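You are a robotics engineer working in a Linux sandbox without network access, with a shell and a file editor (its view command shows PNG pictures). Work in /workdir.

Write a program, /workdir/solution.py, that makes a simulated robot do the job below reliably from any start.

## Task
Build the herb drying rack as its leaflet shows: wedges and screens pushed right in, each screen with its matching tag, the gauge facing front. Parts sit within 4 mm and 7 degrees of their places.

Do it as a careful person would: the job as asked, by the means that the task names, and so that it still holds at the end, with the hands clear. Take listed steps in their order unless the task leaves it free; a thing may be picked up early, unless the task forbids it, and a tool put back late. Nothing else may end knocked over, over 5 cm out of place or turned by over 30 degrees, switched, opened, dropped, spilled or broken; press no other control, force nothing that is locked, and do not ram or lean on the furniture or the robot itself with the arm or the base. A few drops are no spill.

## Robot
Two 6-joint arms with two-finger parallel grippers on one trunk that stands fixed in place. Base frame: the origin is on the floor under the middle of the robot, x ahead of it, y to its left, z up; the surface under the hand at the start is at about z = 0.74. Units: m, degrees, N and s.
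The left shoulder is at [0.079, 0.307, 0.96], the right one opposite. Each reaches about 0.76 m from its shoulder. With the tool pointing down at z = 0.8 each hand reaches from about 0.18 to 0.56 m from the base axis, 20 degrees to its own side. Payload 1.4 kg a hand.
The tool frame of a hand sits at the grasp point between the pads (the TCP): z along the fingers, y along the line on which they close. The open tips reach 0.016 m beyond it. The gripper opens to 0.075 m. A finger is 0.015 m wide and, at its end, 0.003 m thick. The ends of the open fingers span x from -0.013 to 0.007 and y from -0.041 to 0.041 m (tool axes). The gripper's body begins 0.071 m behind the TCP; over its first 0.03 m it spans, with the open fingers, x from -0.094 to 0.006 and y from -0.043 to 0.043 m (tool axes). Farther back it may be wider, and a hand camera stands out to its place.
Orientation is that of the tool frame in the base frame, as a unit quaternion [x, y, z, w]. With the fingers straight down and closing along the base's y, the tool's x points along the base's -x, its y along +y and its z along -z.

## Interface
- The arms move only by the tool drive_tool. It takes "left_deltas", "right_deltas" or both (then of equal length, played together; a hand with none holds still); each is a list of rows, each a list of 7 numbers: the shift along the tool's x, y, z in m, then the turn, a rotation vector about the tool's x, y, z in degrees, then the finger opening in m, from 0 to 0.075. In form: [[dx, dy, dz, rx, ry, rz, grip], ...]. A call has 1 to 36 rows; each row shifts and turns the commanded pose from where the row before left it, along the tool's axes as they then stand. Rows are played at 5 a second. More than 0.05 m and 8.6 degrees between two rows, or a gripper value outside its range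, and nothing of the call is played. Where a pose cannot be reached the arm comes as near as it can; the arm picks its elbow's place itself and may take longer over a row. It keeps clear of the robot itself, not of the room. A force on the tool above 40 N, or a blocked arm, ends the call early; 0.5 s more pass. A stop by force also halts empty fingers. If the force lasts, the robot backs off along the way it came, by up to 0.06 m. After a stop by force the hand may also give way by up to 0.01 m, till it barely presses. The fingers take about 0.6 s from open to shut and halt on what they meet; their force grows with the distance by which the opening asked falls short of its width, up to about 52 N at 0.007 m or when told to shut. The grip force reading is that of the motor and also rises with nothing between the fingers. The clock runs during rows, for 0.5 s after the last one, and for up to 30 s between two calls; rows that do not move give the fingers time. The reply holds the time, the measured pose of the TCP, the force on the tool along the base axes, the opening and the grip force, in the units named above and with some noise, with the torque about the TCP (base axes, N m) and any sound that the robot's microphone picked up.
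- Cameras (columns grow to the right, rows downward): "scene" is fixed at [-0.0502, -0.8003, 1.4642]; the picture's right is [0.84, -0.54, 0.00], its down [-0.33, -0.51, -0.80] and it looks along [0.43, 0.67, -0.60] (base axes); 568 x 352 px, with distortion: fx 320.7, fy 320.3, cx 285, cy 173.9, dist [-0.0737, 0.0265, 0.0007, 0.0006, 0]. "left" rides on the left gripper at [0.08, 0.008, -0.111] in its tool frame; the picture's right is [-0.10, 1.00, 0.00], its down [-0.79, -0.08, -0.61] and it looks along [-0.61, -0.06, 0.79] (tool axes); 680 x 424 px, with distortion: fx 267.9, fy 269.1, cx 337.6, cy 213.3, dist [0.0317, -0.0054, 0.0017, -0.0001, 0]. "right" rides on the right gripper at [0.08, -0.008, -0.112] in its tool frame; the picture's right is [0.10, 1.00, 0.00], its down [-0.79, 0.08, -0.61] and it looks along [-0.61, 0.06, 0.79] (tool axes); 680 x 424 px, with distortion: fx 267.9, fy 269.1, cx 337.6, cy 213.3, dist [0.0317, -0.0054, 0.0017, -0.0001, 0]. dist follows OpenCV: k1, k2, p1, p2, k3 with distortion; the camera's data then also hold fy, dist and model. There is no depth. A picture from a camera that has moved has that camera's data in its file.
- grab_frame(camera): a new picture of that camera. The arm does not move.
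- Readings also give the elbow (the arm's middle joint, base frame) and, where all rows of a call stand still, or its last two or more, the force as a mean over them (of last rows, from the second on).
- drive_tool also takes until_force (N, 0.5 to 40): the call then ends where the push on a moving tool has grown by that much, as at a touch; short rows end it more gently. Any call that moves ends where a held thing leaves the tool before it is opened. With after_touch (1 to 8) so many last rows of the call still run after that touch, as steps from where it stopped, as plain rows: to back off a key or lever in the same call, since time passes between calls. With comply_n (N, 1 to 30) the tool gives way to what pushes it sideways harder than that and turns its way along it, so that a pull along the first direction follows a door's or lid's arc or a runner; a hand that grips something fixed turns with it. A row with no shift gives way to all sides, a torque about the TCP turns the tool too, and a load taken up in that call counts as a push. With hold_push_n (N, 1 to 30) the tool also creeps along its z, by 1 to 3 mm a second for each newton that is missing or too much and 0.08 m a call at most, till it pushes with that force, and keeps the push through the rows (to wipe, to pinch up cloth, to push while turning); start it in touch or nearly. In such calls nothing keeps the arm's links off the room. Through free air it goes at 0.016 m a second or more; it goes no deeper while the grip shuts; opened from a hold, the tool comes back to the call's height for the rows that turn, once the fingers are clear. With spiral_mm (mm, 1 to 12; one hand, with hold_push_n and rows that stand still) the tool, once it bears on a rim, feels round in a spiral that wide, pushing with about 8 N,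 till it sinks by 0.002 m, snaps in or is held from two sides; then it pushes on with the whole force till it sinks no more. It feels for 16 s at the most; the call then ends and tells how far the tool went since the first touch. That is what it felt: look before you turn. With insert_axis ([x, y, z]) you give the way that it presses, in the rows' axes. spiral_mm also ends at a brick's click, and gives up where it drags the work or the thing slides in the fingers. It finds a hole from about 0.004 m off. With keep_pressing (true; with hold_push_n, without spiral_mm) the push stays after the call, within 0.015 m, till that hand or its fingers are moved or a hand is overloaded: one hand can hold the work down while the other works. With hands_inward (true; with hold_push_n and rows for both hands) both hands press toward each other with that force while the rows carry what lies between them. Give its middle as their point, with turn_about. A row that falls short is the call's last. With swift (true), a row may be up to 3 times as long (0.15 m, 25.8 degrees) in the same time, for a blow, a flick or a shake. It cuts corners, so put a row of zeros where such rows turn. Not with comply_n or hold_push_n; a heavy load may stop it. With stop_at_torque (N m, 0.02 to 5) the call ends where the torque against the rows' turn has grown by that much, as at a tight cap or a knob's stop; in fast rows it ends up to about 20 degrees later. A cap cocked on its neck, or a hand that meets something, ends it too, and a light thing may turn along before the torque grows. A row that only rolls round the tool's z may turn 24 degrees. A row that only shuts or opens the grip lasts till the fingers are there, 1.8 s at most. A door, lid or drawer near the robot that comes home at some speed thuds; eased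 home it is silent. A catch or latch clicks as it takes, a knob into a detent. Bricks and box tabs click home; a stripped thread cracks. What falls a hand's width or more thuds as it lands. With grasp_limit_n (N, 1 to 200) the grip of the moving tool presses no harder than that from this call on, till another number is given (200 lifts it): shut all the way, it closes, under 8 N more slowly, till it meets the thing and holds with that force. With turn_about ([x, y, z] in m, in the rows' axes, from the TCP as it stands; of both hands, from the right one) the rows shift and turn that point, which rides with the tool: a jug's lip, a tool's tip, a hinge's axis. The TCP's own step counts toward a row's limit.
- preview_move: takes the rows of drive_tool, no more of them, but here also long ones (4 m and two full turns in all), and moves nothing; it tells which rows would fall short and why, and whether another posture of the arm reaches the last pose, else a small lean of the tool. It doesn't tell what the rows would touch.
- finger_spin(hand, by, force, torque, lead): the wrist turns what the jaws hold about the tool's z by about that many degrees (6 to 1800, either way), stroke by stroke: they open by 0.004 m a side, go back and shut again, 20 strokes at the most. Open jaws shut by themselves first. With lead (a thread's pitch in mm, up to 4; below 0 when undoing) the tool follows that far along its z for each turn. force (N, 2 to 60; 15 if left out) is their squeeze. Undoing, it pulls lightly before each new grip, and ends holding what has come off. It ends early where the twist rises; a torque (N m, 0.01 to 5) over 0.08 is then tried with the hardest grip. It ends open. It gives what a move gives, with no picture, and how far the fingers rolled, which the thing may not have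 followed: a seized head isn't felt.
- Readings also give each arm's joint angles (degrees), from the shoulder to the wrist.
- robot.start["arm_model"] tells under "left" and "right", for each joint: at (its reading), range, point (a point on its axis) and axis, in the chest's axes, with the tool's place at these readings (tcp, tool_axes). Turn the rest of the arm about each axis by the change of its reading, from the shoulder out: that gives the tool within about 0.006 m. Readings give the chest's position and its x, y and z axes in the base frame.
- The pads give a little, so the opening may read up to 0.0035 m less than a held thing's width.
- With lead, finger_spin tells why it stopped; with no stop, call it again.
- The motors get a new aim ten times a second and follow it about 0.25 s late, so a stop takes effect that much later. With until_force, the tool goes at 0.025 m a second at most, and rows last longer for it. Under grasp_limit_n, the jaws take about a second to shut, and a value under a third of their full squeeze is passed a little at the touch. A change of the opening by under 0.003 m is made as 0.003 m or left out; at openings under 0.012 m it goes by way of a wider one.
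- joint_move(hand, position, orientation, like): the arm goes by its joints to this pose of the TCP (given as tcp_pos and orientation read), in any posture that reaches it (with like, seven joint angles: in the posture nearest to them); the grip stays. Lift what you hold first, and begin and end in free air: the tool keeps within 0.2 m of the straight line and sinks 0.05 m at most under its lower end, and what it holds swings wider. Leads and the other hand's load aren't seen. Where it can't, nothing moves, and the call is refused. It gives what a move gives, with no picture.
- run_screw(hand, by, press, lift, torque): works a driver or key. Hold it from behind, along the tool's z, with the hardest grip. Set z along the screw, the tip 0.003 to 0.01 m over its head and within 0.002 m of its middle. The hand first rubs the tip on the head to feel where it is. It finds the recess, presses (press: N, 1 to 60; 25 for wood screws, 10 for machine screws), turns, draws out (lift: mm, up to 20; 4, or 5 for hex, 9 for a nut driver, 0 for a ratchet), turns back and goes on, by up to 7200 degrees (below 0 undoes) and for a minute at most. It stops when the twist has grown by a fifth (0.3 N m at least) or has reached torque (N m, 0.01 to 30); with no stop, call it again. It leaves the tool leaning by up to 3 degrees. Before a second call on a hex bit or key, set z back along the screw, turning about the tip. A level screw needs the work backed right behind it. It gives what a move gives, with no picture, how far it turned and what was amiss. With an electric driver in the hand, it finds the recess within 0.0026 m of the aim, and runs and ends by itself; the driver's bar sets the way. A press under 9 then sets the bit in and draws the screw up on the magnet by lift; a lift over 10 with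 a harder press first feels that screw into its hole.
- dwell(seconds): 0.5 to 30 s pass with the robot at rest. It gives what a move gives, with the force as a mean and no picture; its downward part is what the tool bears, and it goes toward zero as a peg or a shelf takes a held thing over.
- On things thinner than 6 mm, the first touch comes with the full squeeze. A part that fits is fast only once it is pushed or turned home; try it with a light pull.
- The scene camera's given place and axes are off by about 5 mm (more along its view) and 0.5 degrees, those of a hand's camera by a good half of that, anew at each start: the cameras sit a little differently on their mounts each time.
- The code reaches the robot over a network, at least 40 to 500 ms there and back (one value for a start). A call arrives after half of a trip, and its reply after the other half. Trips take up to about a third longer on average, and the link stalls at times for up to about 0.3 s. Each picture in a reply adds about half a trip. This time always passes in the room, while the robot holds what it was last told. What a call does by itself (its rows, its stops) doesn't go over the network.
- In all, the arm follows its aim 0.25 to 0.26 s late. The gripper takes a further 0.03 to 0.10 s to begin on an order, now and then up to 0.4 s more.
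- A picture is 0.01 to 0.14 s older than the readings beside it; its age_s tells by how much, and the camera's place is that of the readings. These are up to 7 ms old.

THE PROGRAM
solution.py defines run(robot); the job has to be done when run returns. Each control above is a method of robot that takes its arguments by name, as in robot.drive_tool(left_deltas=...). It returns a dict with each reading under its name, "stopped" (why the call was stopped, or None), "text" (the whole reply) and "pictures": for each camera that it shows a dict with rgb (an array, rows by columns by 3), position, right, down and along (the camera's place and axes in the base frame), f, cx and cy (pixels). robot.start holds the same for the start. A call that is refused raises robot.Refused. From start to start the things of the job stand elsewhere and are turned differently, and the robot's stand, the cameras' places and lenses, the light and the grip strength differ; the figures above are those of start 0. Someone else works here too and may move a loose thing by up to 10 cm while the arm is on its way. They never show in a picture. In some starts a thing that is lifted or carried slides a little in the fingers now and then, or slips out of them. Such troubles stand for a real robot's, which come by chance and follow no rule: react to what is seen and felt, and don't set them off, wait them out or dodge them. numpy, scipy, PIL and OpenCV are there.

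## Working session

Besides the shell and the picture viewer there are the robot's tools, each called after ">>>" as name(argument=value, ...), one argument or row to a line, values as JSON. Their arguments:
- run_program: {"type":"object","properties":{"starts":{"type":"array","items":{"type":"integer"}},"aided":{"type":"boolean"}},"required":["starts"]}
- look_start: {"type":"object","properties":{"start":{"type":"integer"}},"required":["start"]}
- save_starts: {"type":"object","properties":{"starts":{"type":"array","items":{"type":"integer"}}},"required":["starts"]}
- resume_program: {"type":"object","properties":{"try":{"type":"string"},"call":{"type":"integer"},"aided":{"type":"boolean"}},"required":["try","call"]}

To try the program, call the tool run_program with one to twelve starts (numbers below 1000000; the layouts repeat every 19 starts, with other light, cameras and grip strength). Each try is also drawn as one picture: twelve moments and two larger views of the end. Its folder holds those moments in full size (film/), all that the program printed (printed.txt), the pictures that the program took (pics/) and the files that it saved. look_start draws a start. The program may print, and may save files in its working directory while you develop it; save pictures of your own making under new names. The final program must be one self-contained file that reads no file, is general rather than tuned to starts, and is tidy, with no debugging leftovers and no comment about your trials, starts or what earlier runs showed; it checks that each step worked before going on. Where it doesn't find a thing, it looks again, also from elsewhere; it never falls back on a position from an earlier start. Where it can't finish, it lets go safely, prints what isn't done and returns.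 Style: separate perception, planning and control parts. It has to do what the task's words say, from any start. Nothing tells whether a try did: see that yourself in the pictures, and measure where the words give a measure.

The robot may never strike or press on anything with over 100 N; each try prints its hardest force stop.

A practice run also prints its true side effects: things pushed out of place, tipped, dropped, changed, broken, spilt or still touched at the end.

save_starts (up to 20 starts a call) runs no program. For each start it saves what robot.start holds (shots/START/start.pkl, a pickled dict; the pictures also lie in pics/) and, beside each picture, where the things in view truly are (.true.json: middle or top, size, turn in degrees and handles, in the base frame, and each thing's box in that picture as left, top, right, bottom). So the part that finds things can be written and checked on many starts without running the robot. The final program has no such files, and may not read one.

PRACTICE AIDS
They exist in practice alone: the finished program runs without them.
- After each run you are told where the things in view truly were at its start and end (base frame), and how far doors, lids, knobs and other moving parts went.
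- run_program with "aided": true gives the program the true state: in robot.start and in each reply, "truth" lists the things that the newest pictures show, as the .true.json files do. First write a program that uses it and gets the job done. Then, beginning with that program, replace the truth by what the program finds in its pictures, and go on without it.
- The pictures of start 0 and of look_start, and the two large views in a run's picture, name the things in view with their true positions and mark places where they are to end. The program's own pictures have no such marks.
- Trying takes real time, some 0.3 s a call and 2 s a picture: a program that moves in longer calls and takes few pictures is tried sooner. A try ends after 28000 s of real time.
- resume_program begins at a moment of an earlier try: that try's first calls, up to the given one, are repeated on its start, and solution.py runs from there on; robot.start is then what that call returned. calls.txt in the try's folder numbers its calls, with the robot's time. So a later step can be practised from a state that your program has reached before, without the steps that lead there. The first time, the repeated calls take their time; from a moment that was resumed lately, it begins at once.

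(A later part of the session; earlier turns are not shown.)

View /workdir/v/a.png

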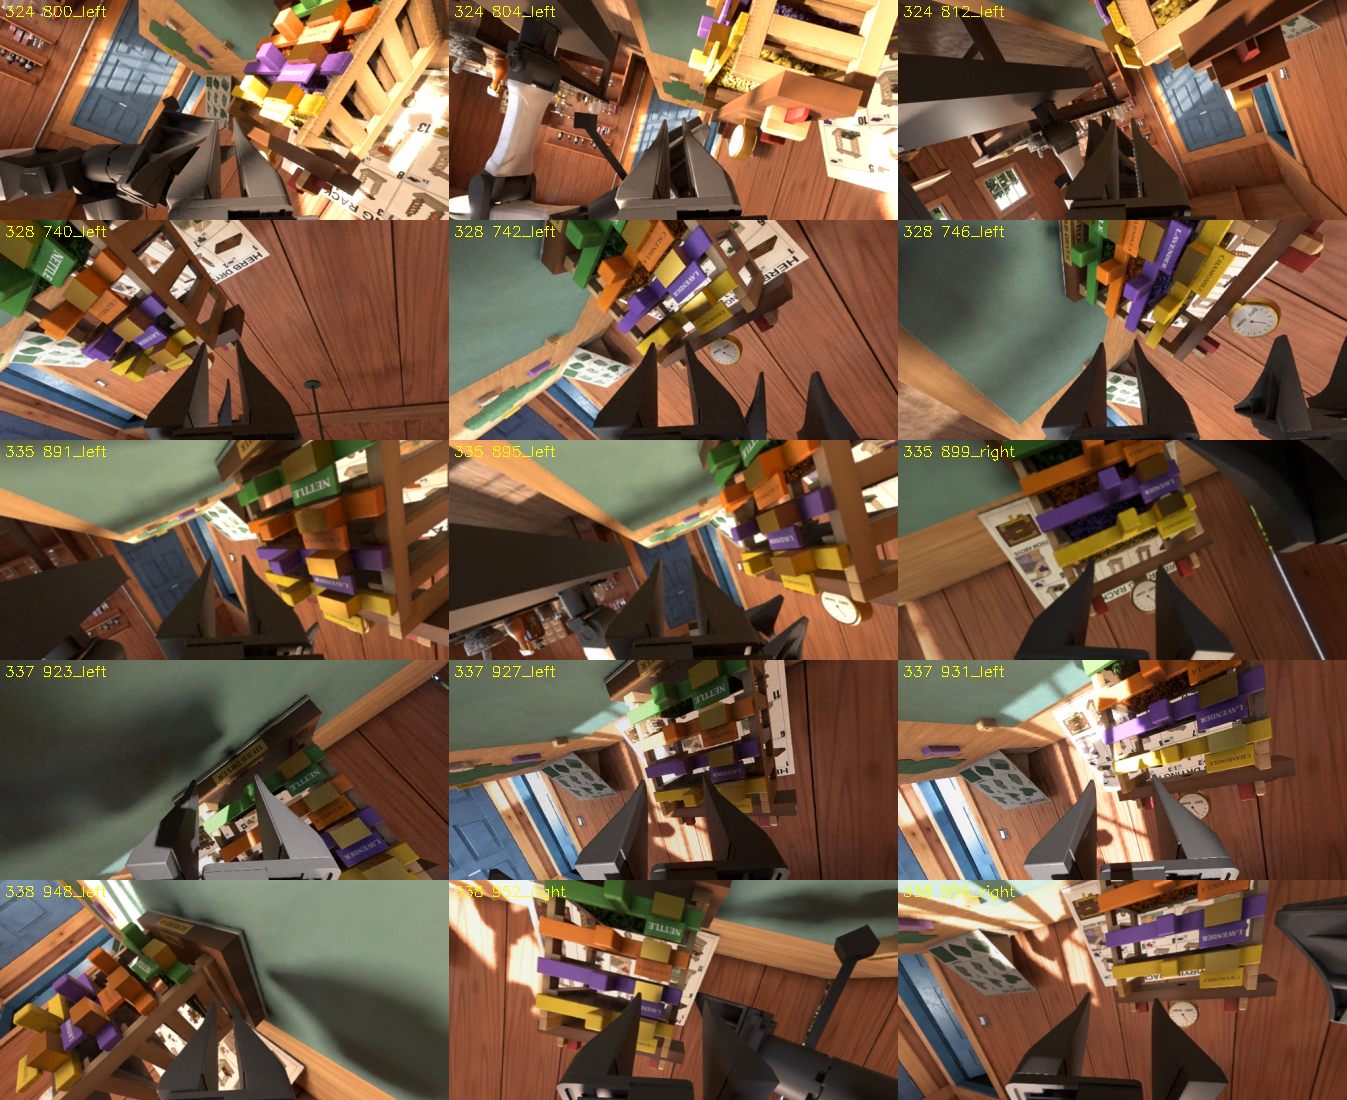

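```bash
cd /workdir; python3 - <<'E'
import cv2,glob,numpy as np
def pics(s): return sorted(glob.glob('/workdir/runs/063_start%d/pics/*.png'%s),key=lambda f:int(f.split('/')[-1].split('_')[0]))
def tile(f,s):
    im=cv2.resize(cv2.imread(f),(400,250),interpolation=cv2.INTER_AREA); cv2.putText(im,'%d '%s+f.split('/')[-1][:-4],(4,16),0,.5,(0,255,255),1); return im
a=pics(324); b=pics(330)
c=[l.split() for l in open('/workdir/runs/063_start330/calls.txt')]
d=[i for i,l in enumerate(c) if l[3]=='dwell']; print([c[i] for i in d])
k=[3+sum(l[3]=='grab_frame' for l in c[:i]) for i in d]
film=sorted(glob.glob('/workdir/runs/063_start330/film/*'))
ims=[tile(a[i],324) for i in (-13,-12,-10)]+[tile(b[i],330) for i in (k[0]-1,k[1]+1,k[3]+1)]+[tile(film[i],330) for i in (3,4,5)]
cv2.imwrite('/workdir/v/a.png',np.vstack([np.hstack(ims[i:i+3]) for i in (0,3,6)]))
E
cmp solution.py runs/063_start340/solution.py && cmp solution.py dev/plain_v3.py && echo unchanged
```

```text
[['91', '216.2', 's', 'dwell'], ['113', '276.0', 's', 'dwell'], ['172', '434.8', 's', 'dwell'], ['235', '602.7', 's', 'dwell'], ['603', '1397.5', 's', 'dwell']]
unchanged
```

View /workdir/v/a.png

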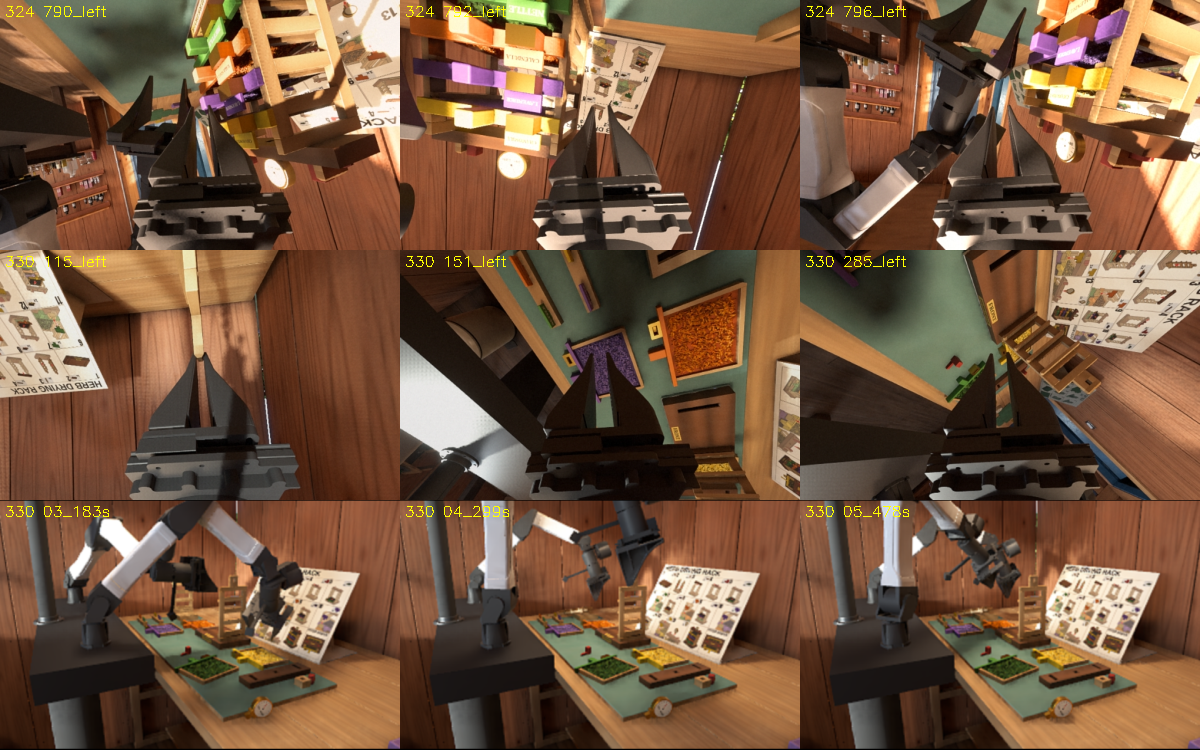

